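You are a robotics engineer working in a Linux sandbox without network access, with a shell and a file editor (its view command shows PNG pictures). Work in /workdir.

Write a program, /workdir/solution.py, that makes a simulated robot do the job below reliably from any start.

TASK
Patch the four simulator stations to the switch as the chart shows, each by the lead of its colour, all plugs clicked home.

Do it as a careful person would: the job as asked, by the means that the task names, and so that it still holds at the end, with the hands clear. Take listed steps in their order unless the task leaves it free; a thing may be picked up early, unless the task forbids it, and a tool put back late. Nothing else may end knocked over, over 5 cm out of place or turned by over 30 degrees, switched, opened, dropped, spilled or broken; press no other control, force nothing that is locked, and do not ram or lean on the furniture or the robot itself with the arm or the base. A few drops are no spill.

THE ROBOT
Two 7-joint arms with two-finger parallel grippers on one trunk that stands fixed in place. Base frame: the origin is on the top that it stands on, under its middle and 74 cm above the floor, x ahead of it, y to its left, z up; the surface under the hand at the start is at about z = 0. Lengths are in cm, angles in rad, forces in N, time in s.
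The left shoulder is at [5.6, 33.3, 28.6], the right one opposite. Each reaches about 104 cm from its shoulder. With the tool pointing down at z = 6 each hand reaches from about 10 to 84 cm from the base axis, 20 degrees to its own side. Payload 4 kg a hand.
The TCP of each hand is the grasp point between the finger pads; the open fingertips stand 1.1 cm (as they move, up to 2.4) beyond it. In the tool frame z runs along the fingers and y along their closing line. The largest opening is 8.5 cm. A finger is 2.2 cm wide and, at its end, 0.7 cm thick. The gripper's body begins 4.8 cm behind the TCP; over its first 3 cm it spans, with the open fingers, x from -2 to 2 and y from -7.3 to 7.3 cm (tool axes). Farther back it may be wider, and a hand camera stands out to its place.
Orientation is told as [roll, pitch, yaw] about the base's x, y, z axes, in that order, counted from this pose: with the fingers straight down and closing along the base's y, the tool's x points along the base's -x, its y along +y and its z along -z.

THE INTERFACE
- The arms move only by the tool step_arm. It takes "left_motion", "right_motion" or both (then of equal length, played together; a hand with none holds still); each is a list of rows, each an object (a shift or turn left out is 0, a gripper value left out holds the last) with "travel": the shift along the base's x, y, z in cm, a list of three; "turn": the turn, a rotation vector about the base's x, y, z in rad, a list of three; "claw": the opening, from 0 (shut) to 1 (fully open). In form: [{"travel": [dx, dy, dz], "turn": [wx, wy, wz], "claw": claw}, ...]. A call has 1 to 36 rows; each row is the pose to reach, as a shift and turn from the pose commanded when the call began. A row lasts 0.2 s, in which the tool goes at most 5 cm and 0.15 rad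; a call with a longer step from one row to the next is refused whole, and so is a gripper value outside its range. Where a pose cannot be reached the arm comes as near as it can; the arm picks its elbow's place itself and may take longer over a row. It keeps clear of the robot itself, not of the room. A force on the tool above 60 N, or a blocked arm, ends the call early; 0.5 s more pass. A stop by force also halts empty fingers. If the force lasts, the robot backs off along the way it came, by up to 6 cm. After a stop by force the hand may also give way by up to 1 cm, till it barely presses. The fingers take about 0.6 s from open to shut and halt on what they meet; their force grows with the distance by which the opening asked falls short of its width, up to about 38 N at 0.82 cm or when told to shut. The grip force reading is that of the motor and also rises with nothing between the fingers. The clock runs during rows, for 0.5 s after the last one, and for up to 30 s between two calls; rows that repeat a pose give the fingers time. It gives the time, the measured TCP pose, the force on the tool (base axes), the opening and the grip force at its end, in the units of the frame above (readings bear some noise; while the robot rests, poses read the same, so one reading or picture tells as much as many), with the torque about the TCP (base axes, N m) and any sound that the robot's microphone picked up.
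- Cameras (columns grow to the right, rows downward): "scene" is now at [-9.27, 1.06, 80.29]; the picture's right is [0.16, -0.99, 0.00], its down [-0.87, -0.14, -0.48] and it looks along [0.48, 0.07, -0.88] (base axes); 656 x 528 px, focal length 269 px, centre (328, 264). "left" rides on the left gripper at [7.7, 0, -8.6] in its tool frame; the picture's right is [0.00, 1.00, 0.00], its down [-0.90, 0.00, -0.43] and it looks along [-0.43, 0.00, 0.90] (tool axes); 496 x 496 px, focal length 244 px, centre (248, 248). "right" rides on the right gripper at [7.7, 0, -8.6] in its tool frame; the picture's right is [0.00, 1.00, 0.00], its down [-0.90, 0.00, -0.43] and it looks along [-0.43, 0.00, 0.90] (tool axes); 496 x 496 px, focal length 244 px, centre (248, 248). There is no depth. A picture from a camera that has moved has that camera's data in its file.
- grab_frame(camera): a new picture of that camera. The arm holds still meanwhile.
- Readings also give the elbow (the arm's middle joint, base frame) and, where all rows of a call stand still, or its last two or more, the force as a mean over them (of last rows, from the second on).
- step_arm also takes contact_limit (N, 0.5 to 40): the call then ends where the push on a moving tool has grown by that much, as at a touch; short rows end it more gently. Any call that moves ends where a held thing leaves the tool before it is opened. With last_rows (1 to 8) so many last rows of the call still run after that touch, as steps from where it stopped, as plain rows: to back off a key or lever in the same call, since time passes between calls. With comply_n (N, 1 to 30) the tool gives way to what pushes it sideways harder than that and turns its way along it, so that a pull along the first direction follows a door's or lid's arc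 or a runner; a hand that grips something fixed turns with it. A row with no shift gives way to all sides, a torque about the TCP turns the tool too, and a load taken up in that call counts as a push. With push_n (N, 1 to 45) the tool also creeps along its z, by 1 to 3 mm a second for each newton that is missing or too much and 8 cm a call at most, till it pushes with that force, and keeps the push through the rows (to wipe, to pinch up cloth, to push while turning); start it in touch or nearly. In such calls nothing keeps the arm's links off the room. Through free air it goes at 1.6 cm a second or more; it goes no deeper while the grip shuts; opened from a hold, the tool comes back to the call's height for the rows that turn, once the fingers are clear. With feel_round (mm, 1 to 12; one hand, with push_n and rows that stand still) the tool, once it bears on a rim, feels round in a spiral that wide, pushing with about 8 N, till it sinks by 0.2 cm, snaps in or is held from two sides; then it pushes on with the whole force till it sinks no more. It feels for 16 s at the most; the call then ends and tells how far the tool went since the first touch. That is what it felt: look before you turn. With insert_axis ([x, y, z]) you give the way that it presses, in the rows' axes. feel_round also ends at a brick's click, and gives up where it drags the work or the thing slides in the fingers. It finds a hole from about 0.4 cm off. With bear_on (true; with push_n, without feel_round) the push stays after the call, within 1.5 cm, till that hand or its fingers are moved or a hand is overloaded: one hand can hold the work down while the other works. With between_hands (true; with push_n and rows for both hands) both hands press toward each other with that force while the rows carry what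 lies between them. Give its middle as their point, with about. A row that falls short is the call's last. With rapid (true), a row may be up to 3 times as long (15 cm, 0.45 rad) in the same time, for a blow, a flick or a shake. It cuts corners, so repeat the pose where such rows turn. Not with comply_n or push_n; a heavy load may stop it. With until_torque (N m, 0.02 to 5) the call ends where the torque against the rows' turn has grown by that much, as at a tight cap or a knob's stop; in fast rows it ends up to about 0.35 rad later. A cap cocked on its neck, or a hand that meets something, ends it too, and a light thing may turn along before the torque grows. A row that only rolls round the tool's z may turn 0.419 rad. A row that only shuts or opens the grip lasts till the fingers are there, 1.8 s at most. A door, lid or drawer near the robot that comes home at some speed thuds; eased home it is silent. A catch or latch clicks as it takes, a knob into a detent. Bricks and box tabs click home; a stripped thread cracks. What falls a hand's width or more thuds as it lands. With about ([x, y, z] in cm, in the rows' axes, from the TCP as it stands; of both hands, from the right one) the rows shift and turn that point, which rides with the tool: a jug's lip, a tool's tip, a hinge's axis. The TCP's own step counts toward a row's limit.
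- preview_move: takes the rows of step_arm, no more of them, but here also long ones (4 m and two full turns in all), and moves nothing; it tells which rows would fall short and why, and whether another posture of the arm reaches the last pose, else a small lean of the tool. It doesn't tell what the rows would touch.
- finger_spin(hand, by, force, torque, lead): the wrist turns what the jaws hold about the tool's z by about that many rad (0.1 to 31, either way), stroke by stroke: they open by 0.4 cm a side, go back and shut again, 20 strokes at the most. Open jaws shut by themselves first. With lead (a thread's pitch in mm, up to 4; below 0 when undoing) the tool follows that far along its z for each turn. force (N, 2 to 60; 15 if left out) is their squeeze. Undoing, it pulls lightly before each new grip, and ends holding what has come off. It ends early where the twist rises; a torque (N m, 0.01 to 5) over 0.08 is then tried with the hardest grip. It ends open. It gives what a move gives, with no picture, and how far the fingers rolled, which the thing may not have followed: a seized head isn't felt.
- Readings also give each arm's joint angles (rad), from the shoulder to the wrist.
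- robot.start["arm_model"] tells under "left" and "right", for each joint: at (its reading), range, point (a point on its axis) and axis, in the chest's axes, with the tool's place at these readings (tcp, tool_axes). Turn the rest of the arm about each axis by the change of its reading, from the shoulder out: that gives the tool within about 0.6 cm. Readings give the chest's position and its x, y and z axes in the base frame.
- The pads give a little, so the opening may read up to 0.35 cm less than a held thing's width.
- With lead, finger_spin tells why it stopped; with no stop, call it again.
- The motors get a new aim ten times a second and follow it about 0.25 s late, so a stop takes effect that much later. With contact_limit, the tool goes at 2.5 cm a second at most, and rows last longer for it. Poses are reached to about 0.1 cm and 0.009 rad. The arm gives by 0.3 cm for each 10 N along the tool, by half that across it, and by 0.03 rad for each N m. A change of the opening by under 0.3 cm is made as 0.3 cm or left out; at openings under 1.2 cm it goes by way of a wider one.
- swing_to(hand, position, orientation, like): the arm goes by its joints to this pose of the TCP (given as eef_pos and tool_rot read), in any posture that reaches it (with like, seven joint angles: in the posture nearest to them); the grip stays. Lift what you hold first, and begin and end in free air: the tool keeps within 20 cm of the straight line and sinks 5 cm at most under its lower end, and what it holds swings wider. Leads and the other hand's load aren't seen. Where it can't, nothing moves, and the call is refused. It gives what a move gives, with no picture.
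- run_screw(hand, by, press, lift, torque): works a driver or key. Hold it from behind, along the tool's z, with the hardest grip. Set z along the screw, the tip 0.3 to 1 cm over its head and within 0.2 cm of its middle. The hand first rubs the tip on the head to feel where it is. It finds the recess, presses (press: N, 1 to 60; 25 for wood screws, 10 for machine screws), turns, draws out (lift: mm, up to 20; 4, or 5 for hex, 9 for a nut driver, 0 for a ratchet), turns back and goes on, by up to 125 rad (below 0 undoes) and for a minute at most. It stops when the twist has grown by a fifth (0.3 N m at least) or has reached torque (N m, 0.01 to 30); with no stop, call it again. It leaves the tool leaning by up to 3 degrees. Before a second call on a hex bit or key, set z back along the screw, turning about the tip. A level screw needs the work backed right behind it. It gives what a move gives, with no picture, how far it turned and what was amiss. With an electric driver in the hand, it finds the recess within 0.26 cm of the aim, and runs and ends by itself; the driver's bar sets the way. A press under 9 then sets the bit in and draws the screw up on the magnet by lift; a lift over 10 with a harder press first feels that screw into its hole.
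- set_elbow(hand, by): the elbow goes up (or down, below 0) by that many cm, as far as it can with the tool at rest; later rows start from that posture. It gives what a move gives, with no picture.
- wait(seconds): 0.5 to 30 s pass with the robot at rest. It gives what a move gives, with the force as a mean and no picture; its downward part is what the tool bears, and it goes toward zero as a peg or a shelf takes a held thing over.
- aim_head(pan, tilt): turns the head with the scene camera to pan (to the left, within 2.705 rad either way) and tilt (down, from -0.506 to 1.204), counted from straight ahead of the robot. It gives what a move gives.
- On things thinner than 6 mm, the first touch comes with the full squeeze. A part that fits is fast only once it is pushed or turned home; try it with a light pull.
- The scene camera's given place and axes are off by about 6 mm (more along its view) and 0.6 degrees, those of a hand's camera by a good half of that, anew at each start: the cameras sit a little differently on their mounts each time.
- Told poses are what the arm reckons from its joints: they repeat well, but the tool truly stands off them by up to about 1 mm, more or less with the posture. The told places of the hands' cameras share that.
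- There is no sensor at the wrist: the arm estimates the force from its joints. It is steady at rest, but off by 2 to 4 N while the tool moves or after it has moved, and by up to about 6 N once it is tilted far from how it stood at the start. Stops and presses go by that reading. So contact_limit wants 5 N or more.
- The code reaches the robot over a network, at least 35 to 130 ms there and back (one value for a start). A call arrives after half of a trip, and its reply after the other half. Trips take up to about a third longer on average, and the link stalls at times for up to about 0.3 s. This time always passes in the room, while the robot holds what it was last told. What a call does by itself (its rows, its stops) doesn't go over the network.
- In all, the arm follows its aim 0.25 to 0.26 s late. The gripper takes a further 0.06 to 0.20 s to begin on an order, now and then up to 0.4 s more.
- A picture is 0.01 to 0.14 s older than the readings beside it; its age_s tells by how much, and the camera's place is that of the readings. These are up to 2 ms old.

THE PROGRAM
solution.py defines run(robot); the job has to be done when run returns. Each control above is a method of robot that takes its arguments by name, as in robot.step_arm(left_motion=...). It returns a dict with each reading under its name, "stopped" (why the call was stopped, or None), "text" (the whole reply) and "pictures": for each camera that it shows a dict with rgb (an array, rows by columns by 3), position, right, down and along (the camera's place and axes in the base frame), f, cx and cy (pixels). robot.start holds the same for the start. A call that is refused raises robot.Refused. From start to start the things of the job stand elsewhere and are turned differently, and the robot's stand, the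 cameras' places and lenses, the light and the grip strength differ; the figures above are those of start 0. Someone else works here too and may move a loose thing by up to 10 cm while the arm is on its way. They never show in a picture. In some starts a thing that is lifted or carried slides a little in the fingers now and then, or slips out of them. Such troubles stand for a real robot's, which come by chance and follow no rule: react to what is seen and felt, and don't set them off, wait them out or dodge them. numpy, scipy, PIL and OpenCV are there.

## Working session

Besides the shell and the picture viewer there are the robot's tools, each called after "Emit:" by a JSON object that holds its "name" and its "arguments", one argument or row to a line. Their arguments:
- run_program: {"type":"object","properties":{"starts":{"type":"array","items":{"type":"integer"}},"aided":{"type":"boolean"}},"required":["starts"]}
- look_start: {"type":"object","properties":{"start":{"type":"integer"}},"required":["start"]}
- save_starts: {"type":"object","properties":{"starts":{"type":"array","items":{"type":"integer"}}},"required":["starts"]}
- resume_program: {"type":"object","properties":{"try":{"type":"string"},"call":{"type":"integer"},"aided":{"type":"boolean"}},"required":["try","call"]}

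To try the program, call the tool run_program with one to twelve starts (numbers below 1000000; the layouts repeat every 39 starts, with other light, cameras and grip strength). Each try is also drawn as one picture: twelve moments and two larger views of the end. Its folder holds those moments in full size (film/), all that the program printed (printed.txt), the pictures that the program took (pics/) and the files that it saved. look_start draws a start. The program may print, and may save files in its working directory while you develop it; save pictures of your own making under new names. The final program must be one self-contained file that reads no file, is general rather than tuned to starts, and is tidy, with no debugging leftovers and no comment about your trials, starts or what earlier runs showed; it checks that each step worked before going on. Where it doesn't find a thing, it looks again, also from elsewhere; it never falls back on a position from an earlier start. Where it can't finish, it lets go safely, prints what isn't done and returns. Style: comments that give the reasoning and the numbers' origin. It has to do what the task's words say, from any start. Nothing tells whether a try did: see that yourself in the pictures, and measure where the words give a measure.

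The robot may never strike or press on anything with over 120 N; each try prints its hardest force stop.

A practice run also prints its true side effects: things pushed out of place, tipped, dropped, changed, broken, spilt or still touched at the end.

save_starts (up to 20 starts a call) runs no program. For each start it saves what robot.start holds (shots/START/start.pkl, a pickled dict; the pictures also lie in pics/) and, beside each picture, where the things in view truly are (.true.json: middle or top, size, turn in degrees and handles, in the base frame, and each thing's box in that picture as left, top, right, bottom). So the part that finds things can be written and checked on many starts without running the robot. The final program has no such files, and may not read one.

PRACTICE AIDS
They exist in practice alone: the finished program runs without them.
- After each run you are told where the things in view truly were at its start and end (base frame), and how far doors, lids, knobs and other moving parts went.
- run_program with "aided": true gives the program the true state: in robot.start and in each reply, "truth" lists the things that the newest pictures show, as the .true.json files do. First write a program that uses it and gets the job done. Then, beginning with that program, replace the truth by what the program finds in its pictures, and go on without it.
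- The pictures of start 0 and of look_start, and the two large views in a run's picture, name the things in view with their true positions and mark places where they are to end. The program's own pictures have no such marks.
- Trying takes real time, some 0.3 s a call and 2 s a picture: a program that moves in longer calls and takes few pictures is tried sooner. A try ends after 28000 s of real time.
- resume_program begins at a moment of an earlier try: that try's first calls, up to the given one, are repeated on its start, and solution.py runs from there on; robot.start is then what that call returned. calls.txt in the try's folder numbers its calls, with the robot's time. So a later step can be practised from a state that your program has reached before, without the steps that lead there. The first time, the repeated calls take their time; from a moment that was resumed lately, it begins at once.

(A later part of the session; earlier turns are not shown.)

```bash
cd /workdir; cat src/i_job.py
```

```text
# Leeways for fit_plug.  The bench fixes a flat plug's height, roll and pitch, and a tipped one's roll;
# the fingers fix nearly all; a port leaves only the depth free.
FLAT = np.array([2.0, 2.0, 0.05, 0.02, 0.01, 1.0])
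TIPPED = np.array([2.0, 2.0, 2.0, 0.02, 1.0, 1.0])
IN_HAND = np.array([0.3, 0.05, 0.03, 0.02, 0.01, 0.03])
IN_PORT = np.array([2.0, 0.1, 0.05, 0.01, 0.01, 0.01])
UNLATCHED = 0.5                 # a plug that hasn't clicked stands this much higher in its port
SQUARE_GRIP = 2 * BOOT_HALF[1] + 0.07                   # a wider opening has the boot by its edges
DETOUR_COST = 9.0               # of laying a plug elsewhere before it is plugged in
QUARTER_ROLL = pose([0, 0, 0], turn(np.pi / 2 * X))

Choice = namedtuple("Choice", "cost arm plug route")
Attempt = namedtuple("Attempt", "arm lean place")


def lies_between(port, others):
    return min(others, default=port) < port < max(others, default=port)


class Patcher(Bench):
    """The job: one plug after the other from the bench into its port."""

    def __init__(self, robot):
        super().__init__(robot)
        self.patches = {}           # colour: its two ports; the leads in the order to be patched
        self.last_seen = {}         # colour: where its loose plugs were
        self.felt = {}              # colour: a loose plug's pose, with its wide side as the fingers have felt it
        self.attempts = []          # the grips tried since a plug last went home or its cord was pulled
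        self.pulled_at = []         # where cords have been taken hold of
        self.moves = Counter()      # colour: how often its next plug has been laid elsewhere
        self.held = None            # the held plug's frame in the tool's
        self.handed_over = False    # the last step only passed the work to the other arm

    def able_arms(self):
        return [arm for arm in (self.arm, self.other(self.arm)) if arm.rail is not None]

    def open_ports(self, colour):
        return [port for port in self.patches[colour] if port not in self.filled]

    # ---- finding a lead's plugs

    def is_seated(self, plug):
        middles = port_points(self.rail)[list(self.filled)] + BOOT_HALF[0] * Z
        return (np.linalg.norm(middles - plug[:3, 3], axis=1) < 1.2).any()

    def in_port(self, colour, port, views):
        """The Sighting of a plug that would stand in the port; None if no view shows the place."""
        return fit_plug(views, colour, shifted(seat_poses(self.arm.rail, port, True)[0], UNLATCHED / 2 * Z), IN_PORT)

    def views_round(self, target):
        """Two views of a place, by the arm at work if it can get there; or none."""
        for arm in self.able_arms():
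            views = self.look_at(arm, target)
            if len(views) > 1:
                self.arm = arm
                return views
        return []

    def loose_plugs(self, colour, views):
        fits = [self.in_port(colour, port, views) for port in self.open_ports(colour)]
        fits = [fit for fit in fits if fit and fit.unfilled < 0.15] + find_plugs(views, colour, self.is_open)
        return [fit.pose for fit in fits if not self.is_seated(fit.pose)][:len(self.open_ports(colour))]

    def look_for(self, colour):
        """The lead's loose plugs and the views that show them; first where they were, then all round."""
        places = ((-10, -4, 0), (-8, -20, 0), (-8, 14, 0), (3, -14, 3), (3, 6, 3), (-20, -4, 0))
        for target in [self.last_seen[colour], *placed(self.rail, places)]:
            views = self.views_round(target)
            plugs = self.loose_plugs(colour, views)
            if plugs:
                self.last_seen[colour] = np.mean([plug[:3, 3] for plug in plugs], 0)
                # From above, a plug that its cord has tipped looks much like a flat one.
                views += self.look_across(self.arm, plugs[0][:3, 3], unit(np.cross(Z, plugs[0][:3, 0] + 1e-3 * Y)))
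                fits = [fit_plug(views, colour, plug) for plug in plugs]
                plugs = [fit.pose if fit and fit.unfilled < 0.25 else plug for fit, plug in zip(fits, plugs)]
                return [self.settled(colour, plug, showing(views, colour, plug)) for plug in plugs], views
        return [], []

    def was_felt(self, colour, plug):
        """A released plug springs a few cm at most; but its twin lies as near as 4 cm."""
        reach = 1.5 if len(self.open_ports(colour)) == 2 else 6.0
        return colour in self.felt and np.linalg.norm(self.felt[colour][:3, 3] - plug[:3, 3]) < reach

    def settled(self, colour, plug, views):
        """A plug on the bench has its wide or its narrow face down; it lies flat, or tipped by 0.2 onto its nose."""
        if plug[2, 3] > 1.5 or abs(plug[2, 0]) > 0.4:
            return plug
        tipped = abs(plug[2, 0]) > 0.09
        nose = plug[:3, 0] if tipped else unit(plug[:3, 0] * [1, 1, 0])
        side, leeway = unit(np.cross(nose, Z)), TIPPED if tipped else FLAT
        faces = [(plug_pose([*plug[:2, 3], plug[2, 3] if tipped else half], nose, top), leeway[order]) for half, top, order in
                 ((BOOT_HALF[2], np.cross(side, nose), [0, 1, 2, 3, 4, 5]), (BOOT_HALF[1], side, [0, 2, 1, 3, 5, 4]))]
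        if self.was_felt(colour, plug):
            faces = [faces[int(abs(self.felt[colour][2, 1]) > abs(self.felt[colour][2, 2]))]]
        elif len(self.open_ports(colour)) == 2 and not self.moves[colour]:
            faces = faces[:1]           # only a cord's twist rolls a plug onto its narrow face
        free = fit_plug(views, colour, plug, rounds=1)
        fits = [fit for guess, leeway in faces for fit in [fit_plug(views, colour, guess, leeway)] if fit]
        # The free fit always matches a little better, as it also fits the pictures' faults.
        if free and fits and min(fit.misfit for fit in fits) < free.misfit + 0.04:
            return min(fits, key=lambda fit: fit.misfit).pose
        return plug

    def look_again(self, colour, plug, views):
        """A new picture joins the views; the plug must still be where they have it."""
        view = self.arm.picture()
        if not self.is_open(plug[None, :3, 3], view.camera[:3, 3])[0]:
            return plug
        views.append(view)
        fit = fit_plug(views, colour, plug)
        if fit is None or fit.unfilled > 0.25 or np.linalg.norm(fit.pose[:3, 3] - plug[:3, 3]) > 1.5:
            raise Setback(f"the {colour} plug is not where it was")
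        return self.settled(colour, fit.pose, views)

    # ---- choosing what to do with them

    def planner(self, arm):
        return RoutePlanner(self.room(arm, PARKED), arm.joints)

    def reluctance(self, arm, plug, lean=None):
        """The cost of doing again what has failed: the same grip, or any grip on the same plug."""
        return sum(2.5 * (attempt.arm is arm and attempt.lean == lean)
                   + 4.0 * (np.linalg.norm(attempt.place - plug[:3, 3]) < 2) for attempt in self.attempts)

    def hindrance(self, plug, plugs):
        """A plug close before the boxes has to go first, or its own cord would drag it against them."""
        depth, *depths = [(self.rail[:3, 3] - each[:3, 3]) @ self.rail[:3, 0] for each in [plug, *plugs]]
        return 12.0 * (min(depths) < min(depth, 9.5))

    def port_costs(self, colour):
        """{open port: what speaks against it}.

        A lead's near port should come first, so that its other end is dragged least.  The cord's
        twist mostly rolls that end onto its side, and then the hand has to lean along the row to
        plug it in: so the last port should not lie between filled ones.
        """
        ports = sorted(self.open_ports(colour),
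                       key=lambda port: np.linalg.norm(port_points(self.rail)[port] - self.last_seen[colour]))
        return {port: 4.0 * rank + 10.0 * lies_between(last, [*self.filled, port])
                for rank, (port, last) in enumerate(zip(ports, ports[::-1]))}

    def way_to_port(self, colour, plugs, leans=PLUGGING_LEANS, limit=np.inf):
        """The best Choice that takes one of the plugs into a port; or None."""
        options = [(2.5 * (arm is not self.arm) + self.hindrance(plug, plugs) + 0.3 * rank + self.reluctance(arm, plug, lean),
                    arm, plug, lean) for arm in self.able_arms() for plug in plugs for rank, lean in enumerate(leans)]
        ports = self.port_costs(colour)
        ports = {port: cost - min(ports.values()) for port, cost in ports.items()}
        best = None
        for cost, arm, plug, lean in sorted(options, key=lambda option: option[0]):
            if cost + 2.5 > (best.cost if best else limit):         # no route costs much less than 2.5
                break
            doubt = 0.0 if self.was_felt(colour, plug) or len(ports) == 2 else 2.0
            route = self.planner(arm).to_port(plug, lean, ports, doubt)
            if route and cost + route.cost < (best.cost if best else limit):
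                best = Choice(cost + route.cost, arm, plug, route)
        return best

    def free_spots(self, colour, plug, plugs, views):
        """Places and directions to lay a plug down in, the best first.

        A bent cord flings a released plug round, so it should trail straight behind it.
        """
        places = [placed(self.rail, [x, y, BOOT_HALF[2]]) for x in np.arange(-8, -30, -3.5)
                  for y in np.arange(RAIL_RIGHT - 2, RAIL_LEFT + 1, 3.5)]
        places = np.array([place for place in places
                           if place[0] > 12 and all(np.linalg.norm(place - other[:3, 3]) > 4 for other in plugs)])
        angles = np.arange(16) * np.pi / 8
        spots = plug_pose(places[:, None], np.c_[np.cos(angles), np.sin(angles), 0 * angles], Z).reshape(-1, 4, 4)
        outline = np.array([(x, y, -0.4) for x in np.arange(-3, 3.1, 0.75) for y in np.arange(-2.25, 2.3, 0.75)])
        points = outline @ np.swapaxes(spots[:, :3, :3], 1, 2) + spots[:, None, :3, 3]
        # A cord on the bench shows at the same place in all views; one in the air doesn't.
        bare, seen = False, False
        for view in views:
            others = np.max([image for name, image in view.colours.items() if name != colour], 0) > COLOURED
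            sees = view.sample(points, view.unhidden) > 0
            bare |= sees & (view.sample(points, cv2.dilate(np.uint8(others), np.ones((7, 7)))) == 0)
            seen |= sees
        pull = (spots[:, :3, 3] - (plug[:3, 3] - 10 * plug[:3, 0]))[:, :2]
        bend = np.arccos(np.clip((unit(pull) * spots[:, :2, 0]).sum(1), -1, 1))
        shift = np.linalg.norm(spots[:, :2, 3] - plug[:2, 3], axis=1)
        costs = (6.0 * (seen & ~bare).any(1) + 2.0 * (~seen).mean(1) + 5 * bend + 0.15 * shift
                 + 0.5 * np.maximum(10 - np.linalg.norm(pull, axis=1), 0))
        usable = gap_to_boxes(self.rail, points).min(1) > 2.5                       # off the rail's base plate
        for port in set(self.patches[colour]) & set(self.filled):
            anchor = port_points(self.rail)[port]
            usable &= np.linalg.norm(spots[:, :3, 3] - 4 * spots[:, :3, 0] - anchor, axis=1) < TETHER - 7
        return spots[usable][np.argsort(costs[usable])]

    def way_to_spot(self, colour, plugs, views):
        """A Choice that lays a plug elsewhere, at the cost of taking it to its port from there; or None."""
        choices, hopeless = [], 2 * AWKWARD_COST
        for arm, plug in sorted(product(self.able_arms(), plugs),
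                                key=lambda pair: self.reluctance(*pair) + self.hindrance(pair[1], plugs)):
            planner = self.planner(arm)
            leans = sorted(CARRYING_LEANS, key=lambda lean: self.reluctance(arm, plug, lean))
            lifts = list(islice(((lean, *lift) for lean in leans for lift in [planner.lift(plug, lean)] if lift), 3))
            routes = (next(filter(None, (planner.to_spot(frame, chains, lean, spot) for lean, frame, chains in lifts)), None)
                      for spot in self.free_spots(colour, plug, plugs, views)[:150 if lifts else 0])
            for route in islice(filter(None, routes), 20):
                lying = route.goal @ np.linalg.inv(route.frame) @ plug
                onward = self.way_to_port(colour, [lying], PLUGGING_LEANS[:4] if choices else PLUGGING_LEANS, hopeless)
                choices.append(Choice((onward.cost if onward else hopeless) + self.hindrance(plug, plugs), arm, plug, route))
                if onward and not onward.route.awkward:
                    return choices[-1]
        return min(choices, key=lambda choice: choice.cost, default=None)

    # ---- handling a plug

    def can_carry(self, grasp, route):
        """The robot's own verdict on the way from the grasp to the route's goal."""
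        above, goal = raised(grasp, route.frame), grasp_pose(route.goal, route.lean)
        ending = [raised(goal, route.goal), goal] if route.port is None else list(docking_way(goal, route.run_in))
        return self.arm.can_follow([grasp, above] + carry(above, ending[0], route.way) + ending[1:])

    def grip(self, colour, plug, route, views):
        """Come down over the plug, looking twice on the way, and close on it; gives the grip's frame."""
        arm, grasp = self.arm, grasp_pose(route.frame, route.lean)
        views = showing(views, colour, plug)
        self.park(self.other(arm))
        self.travel(arm, route.posture, raised(grasp, route.frame))
        if not self.can_carry(grasp, route):
            raise Setback(f"the {arm.side} arm can't follow the route for the {colour} plug")
        plug = self.look_again(colour, plug, views)
        arm.move([shifted(grasp_pose(followed(route.frame, plug), route.lean), 2.2 * Z)], contact_limit=SNAG_FORCE)
        frame = followed(route.frame, self.look_again(colour, plug, views))
        grasp = grasp_pose(frame, route.lean)
        if arm.feels_something([shifted(grasp, 1.5 * Z), grasp], 10):
            raise Setback(f"the fingers met something over the {colour} plug")
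        too_high = (grasp - frame @ grip_pose(route.lean))[2, 3]
        if too_high > 0.15:             # a rolled hand can go lower as its low finger closes in
            arm.set_opening(1.8)
            arm.move([shifted(grasp, -min(too_high, 0.35) * Z)])
        arm.set_opening(0.0)
        if arm.opening < 0.9:
            raise Setback(f"the fingers missed the {colour} boot")
        # The fingers have centred the plug and turned it parallel to them.
        held = np.linalg.inv(arm.tool) @ frame
        nose = unit(held[:3, 0] * [1, 0, 1])
        self.held = plug_pose(held[:3, 3] * [1, 0, 1], nose, np.cross(nose, Y * np.sign(held[1, 1])))
        arm.trail = [arm.tool]
        return arm.tool @ self.held

    def check_hold(self, colour):
        """See the plug in the fingers, and follow it if it has slid a little."""
        arm = self.arm
        fit = arm.opening > 1.0 and fit_plug([arm.picture()], colour, arm.tool @ self.held, IN_HAND)
        if not fit or fit.misfit > 0.45 or fit.unfilled > 0.25:
< truncated 17 characters > Setback(f"the {colour} plug has slipped")
        self.held = np.linalg.inv(arm.tool) @ fit.pose

    def note_width(self, colour, frame):
        """The opening tells across which side the plug is held: True for the wide one."""
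        wide_grip = self.arm.opening > BOOT_HALF[1] + BOOT_HALF[2]
        self.felt[colour] = frame if wide_grip else frame @ QUARTER_ROLL
        return wide_grip

    def lay_down(self, colour, frame, route):
        arm, goal = self.arm, off_bench(route.goal @ np.linalg.inv(self.held))
        above = raised(arm.tool, frame)
        arm.move([above] + carry(above, raised(goal, route.goal), route.way), contact_limit=SNAG_FORCE)
        if arm.opening < 0.9:
            raise Setback(f"the {colour} plug has slipped")
        arm.feels_something([goal], 8)
        self.note_width(colour, route.goal)
        self.held, self.last_seen[colour] = None, route.goal[:3, 3]
        self.let_go()

    def onward_route(self, colour, frame, route):
        """The route is planned anew for the plug as it is held."""
        arm = self.arm
        if arm.opening > SQUARE_GRIP:       # the bench may keep a plug from turning flat between the fingers
            arm.move([shifted(arm.tool, Z)], contact_limit=SNAG_FORCE)
            frame = arm.tool @ self.held
        if not 2 * BOOT_HALF[2] - 0.12 < arm.opening < SQUARE_GRIP:
            raise Setback(f"the fingers closed to {arm.opening:.2f} cm, not squarely on the {colour} boot")
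        wide_grip, costs = self.note_width(colour, frame), self.port_costs(colour)
        for port in [route.port] + [port for port in costs if port != route.port and costs[port] < 10]:
            onward = self.planner(arm).onward(arm.tool, frame, route.lean, port, wide_grip)
            if onward and onward.awkward <= route.awkward and self.can_carry(arm.tool, onward):
                del self.felt[colour]
                return onward
        raise Setback(f"as it is held, the {colour} plug can't reach a port")

    def push_from_behind(self, route, latches):
        """For a plug that stands in its port but slides in the fingers: they close on its cord and bear on the boot."""
        arm, self.held = self.arm, None
        arm.set_opening(GRIP_OPENING)
        tool = route.goal @ grip_pose(route.lean)
        corner = placed(tool, [np.sign(route.lean) * FINGER_HALF_WIDTH, 0, FINGER_REACH])
        arm.move([shifted(arm.tool, 1.5 * Z)], contact_limit=SNAG_FORCE)
        arm.move([shifted(tool, route.goal[:3, 3] + (BOOT_HALF[0] + UNLATCHED + 0.4) * Z - corner)], contact_limit=SNAG_FORCE)
        arm.set_opening(0.0)
        arm.press_down(latches)

    def push_home(self, colour, route):
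        """Feel for the port and push till the latch clicks."""
        arm = self.arm
        for spiral in (4, 7):
            self.check_hold(colour)
            front, over = docking_way(route.goal @ np.linalg.inv(self.held), route.run_in)[:2]
            arm.move([over], contact_limit=SNAG_FORCE)
            latches = arm.latches
            # Feeling, the hand turns with the torque on it; so it only pushes gently then, as far as the latch.
            arm.play([{"travel": [0, 0, 0]}] * 5, push_n=10, feel_round=spiral, insert_axis=[0, 0, -1])
            sunk = (arm.tool @ self.held - route.goal)[2, 3] < NOSE_LENGTH - 0.15
            if sunk:
                arm.press_down(latches)
            if arm.latches <= latches and arm.wiggle() < 0.6:
                self.push_from_behind(route, latches)
            if arm.latches > latches:
                return
            if self.held is None:
                break
            arm.move([shifted(arm.tool, (over[2, 3] - arm.tool[2, 3]) * Z), front], contact_limit=SNAG_FORCE)
            if sunk:                # the plug has turned or slid in the fingers, so it has to be gripped anew
                break
        raise Setback(f"the {colour} plug did not click home")

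    def plug_in(self, colour, frame, route):
        arm, route = self.arm, self.onward_route(colour, frame, route)
        arm.move([raised(arm.tool, frame)], contact_limit=SNAG_FORCE)
        self.check_hold(colour)
        front = docking_way(route.goal @ np.linalg.inv(self.held), route.run_in)[0]
        arm.move(carry(arm.tool, front, route.way), contact_limit=SNAG_FORCE)
        self.push_home(colour, route)
        self.filled[route.port], self.held = colour, None
        arm.set_opening(GRIP_OPENING)
        self.back_away(arm, [-DRAW_BACK * arm.tool[:3, 2], DRAW_BACK * Z])
        self.withdraw(arm, upward=not leans_forward(route.goal))

    def let_go(self):
        """Take a held plug back the way it came, open, and withdraw."""
        arm, held, self.held = self.arm, self.held, None
        try:
            if held is not None and arm.opening > 0.9 and len(arm.trail) > 1:
                start, *rest = arm.trail
                way_back = [tool for tool in rest[::-1] if tool[2, 3] > start[2, 3] + 1.2]
                if not arm.feels_something(way_back + [shifted(start, 1.2 * Z)], SNAG_FORCE + 5):
                    arm.feels_something([start], 8)
        except Setback as setback:
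            print(setback)
        try:
            arm.set_opening(GRIP_OPENING)
            if arm.tool[2, 3] < 5:
                self.back_away(arm, [3.5 * Z, -4 * arm.tool[:3, 2], 2 * Z])
            self.withdraw(arm)
        except Setback as setback:
            print(setback)

    # ---- freeing a plug that the fingers can't get at

    def cord_holds(self, colour, views):
        """Frames like a plug's for taking hold of a lead's cord; the best are near its loose end and clear of other cords."""
        end, ports = self.last_seen[colour], port_points(self.rail)
        grid = np.stack(np.mgrid[-16:10:0.35, -26:26:0.35, 0.2:18:0.35], -1) + end * [1, 1, 0]
        points = {name: cord_points(views, name, grid.reshape(len(grid), -1, 3), self.is_open) for name in self.patches}
        pieces = cord_pieces(points.pop(colour))
        others, holds = np.vstack([*points.values(), ports]), []
        for middle, along in pieces:
            # The chart's coloured bars also look like cords.
            if abs(along[2]) < 0.6 and (middle - self.chart[:3, 3]) @ self.chart[:3, 2] > 5:
                top = unit(Z - along[2] * along)
                crowded = np.linalg.norm(others[:, None] - middle - np.arange(5)[:, None] * Z, axis=2).min() < 2.2
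                tried = sum(np.linalg.norm(middle - place) < 3 for place in self.pulled_at)
                cost = np.linalg.norm(middle - end) + 2 * middle[2] + 15 * (crowded + tried)
                holds += [(cost, plug_pose(middle - 2 * top, nose, top)) for nose in (along, -along)]    # deep between the pads
        return [hold for _, hold in sorted(holds, key=lambda item: item[0])]

    def pull_cord(self, colour):
        """Draw the lead's loose end into the open: its cord runs through the fingers as they slide toward the robot."""
        end, self.attempts = self.last_seen[colour], []
        views = [view for aside in (-7, 7) for view in self.views_round(end + aside * Y + 3 * Z)]
        views += self.look_across(self.arm, end + 3 * Z - 2 * X, X)
        for hold, arm, lean in product(self.cord_holds(colour, views), self.able_arms(), CARRYING_LEANS[:3]):
            pull = self.planner(arm).pull(hold, lean, end[1])
            if pull:
                break
        else:
            raise Setback(f"neither arm can take the {colour} plug or its cord")
        self.arm, (posture, (above, grasp, *way)) = arm, pull
        self.pulled_at.append(hold[:3, 3])
        self.park(self.other(arm))
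        self.travel(arm, posture, above)
        arm.feels_something([grasp], 10)
        arm.set_opening(0.0)
        if arm.opening < CORD_RADIUS:
            raise Setback(f"the fingers missed the {colour} cord")
        arm.set_opening(1.0)            # too narrow for a boot
        arm.feels_something(way, TUG_FORCE)
        self.last_seen[colour] = (arm.tool[:3, 3] + 2 * end) / 3 * [1, 1, 0]
        self.let_go()

    # ---- the whole job

    def choose(self, colour, plugs, views):
        """The best Choice: straight to a port, or by way of another spot; or None."""
        choice = self.way_to_port(colour, plugs)
        detour = DETOUR_COST * (1 + 0.5 * self.moves[colour])
        if choice is None or choice.cost > detour + 5:
            other = self.way_to_spot(colour, plugs, views)
            if other and (choice is None or other.cost + detour < choice.cost):
                return other
        return choice

    def advance(self, colour):
        """One step nearer: a plug goes into a port, or to a better place, or the other arm takes over."""
        plugs, views = self.look_for(colour)
        hopeful = [plug for plug in plugs
                   if sum(np.linalg.norm(attempt.place - plug[:3, 3]) < 3 for attempt in self.attempts) < 4]
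        choice = self.choose(colour, plugs, views) if hopeful else None
        if choice is None:
            self.pull_cord(colour)
            return
        _, arm, plug, route = choice
        # The arm that grips should have seen the plug itself, as its own errors then cancel; it gets one chance.
        self.handed_over, self.arm = arm is not self.arm and not self.handed_over, arm
        if self.handed_over:
            return
        self.attempts.append(Attempt(arm, route.lean, plug[:3, 3]))
        frame = self.grip(colour, plug, route, views)
        if route.port is None:
            self.lay_down(colour, frame, route)
            self.moves[colour] += 1
        else:
            self.plug_in(colour, frame, route)
            self.attempts, self.moves[colour] = [], 0

    def latch_is_missing(self):
        return sum(arm.latches for arm in self.arms) < len(self.filled)

    def reopen(self, port):
        colour = self.filled.pop(port)
        self.last_seen[colour] = port_points(self.rail)[port] * [1, 1, 0] - 8 * X
        print(f"the {colour} plug has come out of its port")

    def inspect(self):
        """A tug on a cord can unlatch its plug: every filled port is looked at, and reopened if need be."""
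        heights, groups = {}, (range(SWITCH_PORTS), range(SWITCH_PORTS, len(PORT_OFFSETS)))
        for ports in sorted(groups, key=lambda ports: abs(port_points(self.rail)[ports, 1].mean() - self.arm.tool[1, 3])):
            middle, ports = port_points(self.rail)[ports].mean(0), set(ports) & set(self.filled)
            for arm in self.able_arms() if ports else ():
                views = self.look_at(arm, middle) + self.look_across(arm, middle, X)
                if views:
                    self.arm = arm
                    break
            for port in ports:
                colour, seat = self.filled[port], seat_poses(self.arm.rail, port, True)[0]
                # Other cords may hide a plug in one view; an empty port lacks the colour in all.
                shares = [unfilled_share(view, colour, seat) for view in views]
                if min((share for share in shares if share is not None), default=0) > 0.5:
                    self.reopen(port)
                elif showing(views, colour, seat):
                    heights[port] = self.in_port(colour, port, showing(views, colour, seat)).pose[2, 3]
        if self.latch_is_missing() and heights:         # then a plug still stands in its port, a little higher
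            self.reopen(max(heights, key=heights.get))

    def arrange(self, patches, views):
        """The order of the leads.

        A lead that lies on another goes before it, or it would be dragged along.  Each lead
        should keep one port outside the filled ones (see port_costs).  For the rest, the leads
        nearest the boxes go first, before other leads' arches hang over them.
        """
        grid = plane_grid(self.rail, (-30, -4), (-50, 45), 10, CORD_RADIUS)
        for colour in patches:
            seen = sum(view.sample(grid, view.colours[colour]) > COLOURED for view in views) + 1e-6
            self.last_seen[colour] = np.average(grid.reshape(-1, 3), 0, seen.ravel())
        on_top = lying_on(views, grid)

        def cost(order):
            buried = sum(on_top[later, earlier] > on_top[earlier, later] + 1 for earlier, later in combinations(order, 2))
            enclosed = sum(all(lies_between(port, [other for earlier in order[:i] for other in patches[earlier]])
                               for port in patches[colour]) for i, colour in enumerate(order))
            return buried, enclosed, sum(i * self.last_seen[colour][0] for i, colour in enumerate(order))

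        return {colour: patches[colour] for colour in min(permutations(patches), key=cost)}

    def measure(self):
        """Each arm measures the ports while they are still open; the first that can also reads the chart."""
        self.find_rail()
        for arm in self.arms:
            arm.set_opening(GRIP_OPENING)
        middle, views, patches = port_points(self.rail).mean(0), [], None
        for arm in sorted(self.arms, key=lambda arm: np.linalg.norm(arm.linkage.points[1] - middle)):
            try:
                own_views, self.arm = self.survey(arm), arm
                views += own_views
                patches = patches or self.study_chart(arm, own_views)
            except Setback as setback:
                print(setback)
        if not patches:
            raise Setback("the chart has not been read")
        for y in (-20, 18):
            views += self.views_round(placed(self.rail, [-11, y, 0]))
        self.patches = self.arrange(patches, views)

    def patch_all(self):
        self.measure()
        steps, inspected = Counter(), False
        for _ in range(70):
            # A lead that gives trouble waits while the others have their turn.
            colour = min(filter(self.open_ports, self.patches), key=lambda name: steps[name] // 10, default=None)
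            if colour is None and inspected:
                return
            try:
                if (colour is None or self.latch_is_missing()) and not inspected:
                    self.inspect()
                    inspected = True
                else:
                    steps[colour], inspected = steps[colour] + 1, False
                    self.advance(colour)
            except Setback as setback:
                print(setback)
                self.let_go()

    def stand_clear(self):
        for arm in (self.arm, self.other(self.arm)):
            try:
                self.park(arm)
            except Setback as setback:
                print(setback)


def run(robot):
    patcher = Patcher(robot)
    try:
        patcher.patch_all()
    except Setback as setback:
        print(f"Not done: no lead is patched, as {setback}.")
    if patcher.rail is not None:
        patcher.stand_clear()
    for colour in patcher.patches:
        if patcher.open_ports(colour):
            print(f"Not done: {len(patcher.open_ports(colour))} of the {colour} lead's plugs are not in their ports.")
```

```bash
cd /workdir; cat src/a_head.py src/d_arm.py
```

```text
"""Patch the simulator stations to the switch as the chart shows.

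The plugs lie flat and the ports face up.  A plug is therefore held with the
hand leaning back over its cord, so that a quarter turn stands it upright with
the hand leaning toward the robot, clear of the chart.  Where the plug lies so
that no arm can lean that way, it is first lifted from above, laid on a free
spot and gripped anew there.  Lengths are in cm, angles in rad, forces in N.
"""
from collections import Counter, namedtuple
from functools import cached_property
from itertools import combinations, islice, permutations, product

import cv2
import numpy as np
from scipy import ndimage
from scipy.optimize import least_squares
from scipy.spatial.transform import Rotation

X, Y, Z = np.eye(3)
TOOL_DOWN = np.diag([-1.0, 1.0, -1.0])      # tool axes at roll = pitch = yaw = 0

# The plug, measured in close pictures.  Its frame sits in the middle of the
# coloured boot: x toward the nose, y across the fingers, z out of the top face.
BOOT_HALF = np.array([1.2, 0.70, 0.65])
NOSE_LENGTH = 1.3
RELIEF_LENGTH = 1.1                         # the cone between boot and cord
CORD_RADIUS = 0.18
TETHER = 37.0                               # a 44 cm cord, less the bends at its ends
ARCH_REACH, ARCH_HEIGHT = 10.0, 22.0        # a patched lead's arch sags this far before the ports, and stands this high

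# The boxes on the rail, triangulated with the hand cameras.  The rail's frame lies
# on the bench under the switch's last port: x toward the chart, y along the row.
BOX_TOP = 6.24
BOX_FRONT, BOX_BACK = 2.3, 4.9              # from the row of ports
SWITCH_PITCH, STATION_PITCH, SWITCH_TO_STATION = 3.4, 5.6, 7.2
SWITCH_PORTS, STATIONS = 5, 4
PORT_OFFSETS = np.r_[SWITCH_PITCH * np.arange(SWITCH_PORTS)[::-1],
                     -SWITCH_TO_STATION - STATION_PITCH * np.arange(STATIONS)]
RAIL_LEFT, RAIL_RIGHT = PORT_OFFSETS[0] + 2.0, PORT_OFFSETS[-1] - 2.7
CHART_SLOPE, CHART_HEIGHT = 0.586, 26.5     # the chart leans back by 30 degrees
WALL_BEHIND = 28.0                          # the wall begins behind the chart's rear foot

# The finger, from the robot's description.
FINGER_REACH, FINGER_HALF_WIDTH, FULL_OPENING = 2.4, 1.1, 8.5
GRIP_OPENING = 2.4                          # 5 mm of play on each side of the boot
TIP_GAP = 0.33                              # the fingers pass over a cord without pressing it


class Setback(Exception):
    """A step did not work out; the caller lets go, looks again and retries."""


class Touch(Setback):
    """A guarded move has met something."""


def unit(v):
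    return v / np.linalg.norm(v, axis=-1, keepdims=True)


def turn(vector):
    return Rotation.from_rotvec(vector).as_matrix()


def turn_between(a, b):
    """Rotation vector (base axes) that takes the axes of a into those of b."""
    return Rotation.from_matrix(b[..., :3, :3] @ np.swapaxes(a[..., :3, :3], -1, -2)).as_rotvec()


def pose(position, axes):
    """4 x 4 pose(s) from position(s) and 3 x 3 axes."""
    position, axes = np.asarray(position, float), np.asarray(axes, float)
    out = np.zeros(np.broadcast_shapes(position.shape[:-1], axes.shape[:-2]) + (4, 4))
    out[..., :3, :3], out[..., :3, 3], out[..., 3, 3] = axes, position, 1.0
    return out


def shifted(poses, by):
    return pose(poses[..., :3, 3] + by, poses[..., :3, :3])


def placed(frame, points):
    """Points given in a frame, in the base's axes."""
    return np.asarray(points, float) @ frame[:3, :3].T + frame[:3, 3]


def nudged(frame, change):
    """A pose shifted and turned in its own axes by six numbers."""
    return frame @ pose(change[:3], turn(change[3:]))


def blend(a, b, share):
    """The pose a given share of the way from a to b, straight and turning evenly."""
    position = a[..., :3, 3] + share * (b[..., :3, 3] - a[..., :3, 3])
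    return pose(position, turn(share * turn_between(a, b)) @ a[..., :3, :3])


def steps_between(a, b, shift, angle):
    far = np.linalg.norm(b[..., :3, 3] - a[..., :3, 3], axis=-1).max()
    wide = np.linalg.norm(turn_between(a, b), axis=-1).max()
    return max(1, int(np.ceil(max(far / shift, wide / angle))))


def plug_pose(position, nose, top):
    nose, top = np.broadcast_arrays(np.asarray(nose, float), np.asarray(top, float))
    return pose(position, np.stack([nose, np.cross(top, nose), top], -1))


def grip_pose(lean):
    """The tool's pose in the plug's frame; lean is the angle between fingers and plug.

    The fingers' low corner stays TIP_GAP above the face the plug lies on.  Their
    front corner stays 0.35 behind the boot's front, which ends on the box, unless
    that would take them off the boot: such a steep grip only serves for carrying.
    The camera is on the nose's side; a lean below 0 has it on the cord's side.
    """
    sine, cosine = abs(np.sin(lean)), np.cos(lean)
    along, camera_side = np.array([cosine, 0.0, -sine]), np.sign(lean) * np.array([sine, 0.0, cosine])
    tip = np.array([max(BOOT_HALF[0] - 0.35 - FINGER_HALF_WIDTH * sine, 0.0), 0.0,
                    TIP_GAP - BOOT_HALF[2] + FINGER_HALF_WIDTH * abs(cosine)])
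    return pose(tip - FINGER_REACH * along, np.c_[camera_side, np.cross(along, camera_side), along])

# ---------------------------------------------------------------- driving an arm

CAMERA_IN_TOOL = np.array([7.7, 0.0, -8.6])
PARKED = np.array([-1.6, 0.45, -1.0, 1.5, 0.4, 1.4, 2.3])   # elbow out, hand high beside the rail
SNAG_FORCE = 15                 # well over the force reading's drift, and harmless to a cord
TUG_FORCE = 11                  # a cord pulled harder than this can unlatch its plug


class View:
    """A picture and the pose of its camera; a hand's picture also knows the hand's pose and opening."""

    def __init__(self, picture, mount=np.eye(4), tool=None, opening=None):
        axes = np.c_[picture["right"], picture["down"], picture["along"]]
        self.rgb = np.ascontiguousarray(picture["rgb"], np.uint8)
        self.told = pose(picture["position"], Rotation.from_matrix(axes).as_matrix())
        self.camera = self.told @ mount
        self.focal = picture["f"]
        self.centre = np.array([picture["cx"], picture["cy"]]) - 0.5
        self.tool, self.opening = tool, opening

    def project(self, points, camera=None):
        camera = self.camera if camera is None else camera
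        local = (points - camera[:3, 3]) @ camera[:3, :3]
        return self.centre + self.focal * local[..., :2] / np.maximum(local[..., 2:], 0.1)

    def rays(self, pixels):
        local = (np.asarray(pixels) - self.centre) / self.focal
        return unit(local @ self.camera[:3, :2].T + self.camera[:3, 2])

    def at_height(self, pixels, z):
        rays = self.rays(pixels)
        return self.camera[:3, 3] + rays * (z - self.camera[2, 3]) / np.minimum(rays[..., 2:], -1e-3)

    def scale_at(self, point):
        """Pixels to the cm."""
        return self.focal / max((point - self.camera[:3, 3]) @ self.camera[:3, 2], 0.1)

    def sample(self, points, image=None):
        """The picture's values at a grid of points; 0 outside it."""
        pixels = np.clip(self.project(points), -9, 2000).astype(np.float32)
        return cv2.remap(self.rgb if image is None else image, pixels[..., 0], pixels[..., 1], cv2.INTER_LINEAR)

    @cached_property
    def colours(self):
        return colour_strengths(self.rgb)

    @cached_property
    def unhidden(self):
        """1 where the camera's own hand can't be in the way."""
        mask = np.ones(self.rgb.shape[:2], np.uint8)
        if self.tool is not None:
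            gap = self.opening / 2
            tip = FINGER_REACH - 1.3 * (self.opening / FULL_OPENING) ** 2
            # Finger, its joint, the links and the palm, as boxes (low and high corner) in the tool's frame.
            boxes = [((-1.2, gap, -2.5), (1.2, gap + 1.2, tip + 0.1)),
                     ((-1.4, gap + 0.1, -4.0), (1.5, gap + 3.2, tip - 4.1)),
                     ((-2.0, 0.6, -8.0), (2.0, 7.3, tip - 6.0))]
            for low, high in boxes + [((-2.2, -2.0, -8.0), (2.2, 2.0, -5.5))]:
                for side in (1, -1):
                    corners = np.array(list(product(*zip(low, high)))) * [1, side, 1]
                    pixels = self.project(placed(self.tool, corners))
                    cv2.fillConvexPoly(mask, cv2.convexHull(np.clip(pixels, -3000, 3000).astype(np.int32)), 0)
        return mask


class Arm:
    """One arm: its latest readings and its moves."""

    def __init__(self, robot, side):
        self.robot, self.side = robot, side
        self.linkage = Linkage(robot.start["arm_model"][side], np.array(robot.start["chest position"]))
        self.mount = np.eye(4)      # the camera's true pose in the frame of its told one
        self.rail = None            # the rail as this arm has measured it
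        self.parked = False
        self.trail = []             # the poses that its rows have passed
        self.latches = 0            # snaps heard during its calls, less pops: a latch takes with one and lets go with the other
        self.read(robot.start)

    def read(self, reply):
        axes = Rotation.from_euler("xyz", reply[self.side + "_tool_rot"]).as_matrix() @ TOOL_DOWN
        self.tool = pose(reply[self.side + "_eef_pos"], axes)
        self.joints = np.array(reply[self.side + "_joint angles"])
        self.opening = reply[self.side + "_gripper_width"]
        self.force = np.array(reply[self.side + "_force"])
        return self.listen(reply)

    def listen(self, reply):
        self.latches += sum(line.count("snap") - line.count("pop")
                            for line in reply["text"].splitlines() if line.startswith("heard"))
        return reply

    def play(self, rows, **options):
        try:
            return self.read(self.robot.step_arm(**{self.side + "_motion": rows}, **options))
        except self.robot.Refused as refusal:
            raise Setback(f"a move was refused: {refusal}") from None

    def rows_through(self, waypoints, pace):
        """Poses for successive rows, gathering and losing speed gently.

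        A row goes up to 3.2 cm and 0.12 rad.  No joint turns by over 0.17 rad in one:
        at about 0.21 it lags, and the elbow leaves the way that was checked.
        """
        way, lengths, q = [self.tool], [], self.joints[None]
        for start, end in zip([self.tool, *waypoints], waypoints):
            count = steps_between(start, end, 3.2, 0.12)
            for k in range(1, count + 1):
                last, goal = way[-1], blend(start, end, k / count)
                change = self.linkage.step(q, goal, 1e-3)[0] - self.linkage.step(q, last, 1e-3)[0]
                q = q + self.linkage.step(q, goal, 1e-3)[0]
                way.append(goal)
                lengths.append(max(np.linalg.norm(goal[:3, 3] - last[:3, 3]) / 3.2, np.abs(change).max() / 0.17,
                                   np.linalg.norm(turn_between(last, goal)) / 0.12, 1e-6))
        marks = np.r_[0, np.cumsum(lengths)]
        count = int(np.ceil(marks[-1] / pace)) + (2 if marks[-1] > 0.3 * pace else 0)
        speeds = np.minimum(np.minimum(np.arange(count) + 1, count - np.arange(count)), 3)
        poses = []
        for done in np.cumsum(speeds) / speeds.sum() * marks[-1]:
            leg = min(np.searchsorted(marks, done) - 1, len(lengths) - 1)
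            poses.append(blend(way[leg], way[leg + 1], (done - marks[leg]) / lengths[leg]))
        return np.array(poses)

    def rows_to(self, poses):
        return [{"travel": list(p[:3, 3] - self.tool[:3, 3]), "turn": list(turn_between(self.tool, p))} for p in poses]

    def can_follow(self, waypoints):
        """The robot's own verdict on a way."""
        try:
            return "fall short" not in self.robot.preview_move(**{self.side + "_motion": self.rows_to(waypoints)})["text"]
        except self.robot.Refused:
            return False

    def move(self, waypoints, pace=1.0, **options):
        """Straight ways through the waypoints.  Raises Touch where a contact_limit ends the move."""
        self.parked = False
        poses, opening = self.rows_through(waypoints, pace), self.opening
        while len(poses):
            part = poses[:24]                           # under half a turn a call
            stopped = self.play(self.rows_to(part), **options)["stopped"]
            misses = (np.linalg.norm(part[:, :3, 3] - self.tool[:3, 3], axis=1)
                      + 10 * np.linalg.norm(turn_between(part, self.tool), axis=1))
            done = misses.argmin() + 1 if stopped else len(part)
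            self.trail += list(poses[:done])
            poses = poses[done:]
            if stopped and "left the tool" in stopped and self.opening > opening - 0.1:
                continue                                # the fingers still hold: it was a cord that they had brushed
            if stopped:
                raise (Touch if "as was asked" in stopped else Setback)(f"the {self.side} arm was {stopped}")
            if not self.is_at(part[-1], 0.8, 0.08):
                raise Setback(f"the {self.side} arm fell short of its way")

    def feels_something(self, waypoints, force, pace=1.0):
        """Move till the end, or till the force has grown by so much; tells which."""
        try:
            self.move(waypoints, pace, contact_limit=force)
        except Touch:
            return True
        return False

    def press_down(self, latches):
        """Push straight down till more than so many latches have taken, with 45 N at most; then ease off.

        The arm gives like a spring of 15 to 30 N a cm, and rows count from the
        pose asked: so it goes in short steps, and takes back what it didn't sink.
        """
        height, step = self.tool[2, 3], 0.25
        for _ in range(20):
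            if self.latches > latches or self.force[2] > 45:
                break
            stopped = self.play([{"travel": [0, 0, -step]}] * 2)["stopped"]
            height = self.tool[2, 3] if stopped else height - step
        self.play([{"travel": [0, 0, self.tool[2, 3] - height]}] * 2)

    def wiggle(self):
        """How much of a sideways wiggle the tool follows: nearly all of it, unless what it holds stands in a hole."""
        side, relief, ends = self.tool[:3, 1], np.clip(self.force[2] / 20, 0, 0.5) * Z, []
        for travel in (relief + side / 2, -side, side / 2):
            self.play([{"travel": list(travel)}] * 2)
            ends.append(self.tool[:3, 3])
        return (ends[0] - ends[1]) @ side

    def is_at(self, goal, distance, angle):
        return (np.linalg.norm(goal[:3, 3] - self.tool[:3, 3]) < distance
                and np.linalg.norm(turn_between(self.tool, goal)) < angle)

    def set_opening(self, opening):
        self.play([{"claw": opening / FULL_OPENING}])

    def swing(self, postures, goal=None):
        """By the joints through the postures, in pieces short enough to stay on the way that was checked.

        Tells whether the robot has made all the pieces; it may know of no way for one.
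        """
        self.parked = False
        start = self.joints
        for i, posture in enumerate(postures):
            count = int(np.abs(posture - start)[:6].max() / 1.0) + 1
            for k in range(1, count + 1):
                like = start + (posture - start) * k / count
                last = goal is not None and i == len(postures) - 1 and k == count
                target = goal if last else self.linkage.forward(like[None])[0][0]
                angles = Rotation.from_matrix(target[:3, :3] @ TOOL_DOWN).as_euler("xyz")
                try:
                    reply = self.read(self.robot.swing_to(hand=self.side, position=list(target[:3, 3]),
                                                          orientation=list(angles), like=list(like)))
                except self.robot.Refused:
                    return False
                if reply["stopped"]:
                    raise Setback(f"the {self.side} arm was stopped: {reply['stopped']}")
            start = posture
        return True

    def picture(self):
        reply = self.listen(self.robot.grab_frame(camera=self.side))
        return View(reply["pictures"][self.side], self.mount, self.tool, self.opening)


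def eye_of(tools):
    return tools[..., :3, :3] @ CAMERA_IN_TOOL + tools[..., :3, 3]


def viewing_pose(target, distance, heading, tilt=(0.0, 0.0)):
    """A tool pose whose camera has the target 14 degrees off the fingers' line, where they never hide it."""
    axes = turn(np.r_[tilt, 0.0]) @ turn(heading * Z) @ TOOL_DOWN
    return pose(target - axes @ (CAMERA_IN_TOOL + distance * np.array([-0.24, 0.0, 0.97])), axes)
```

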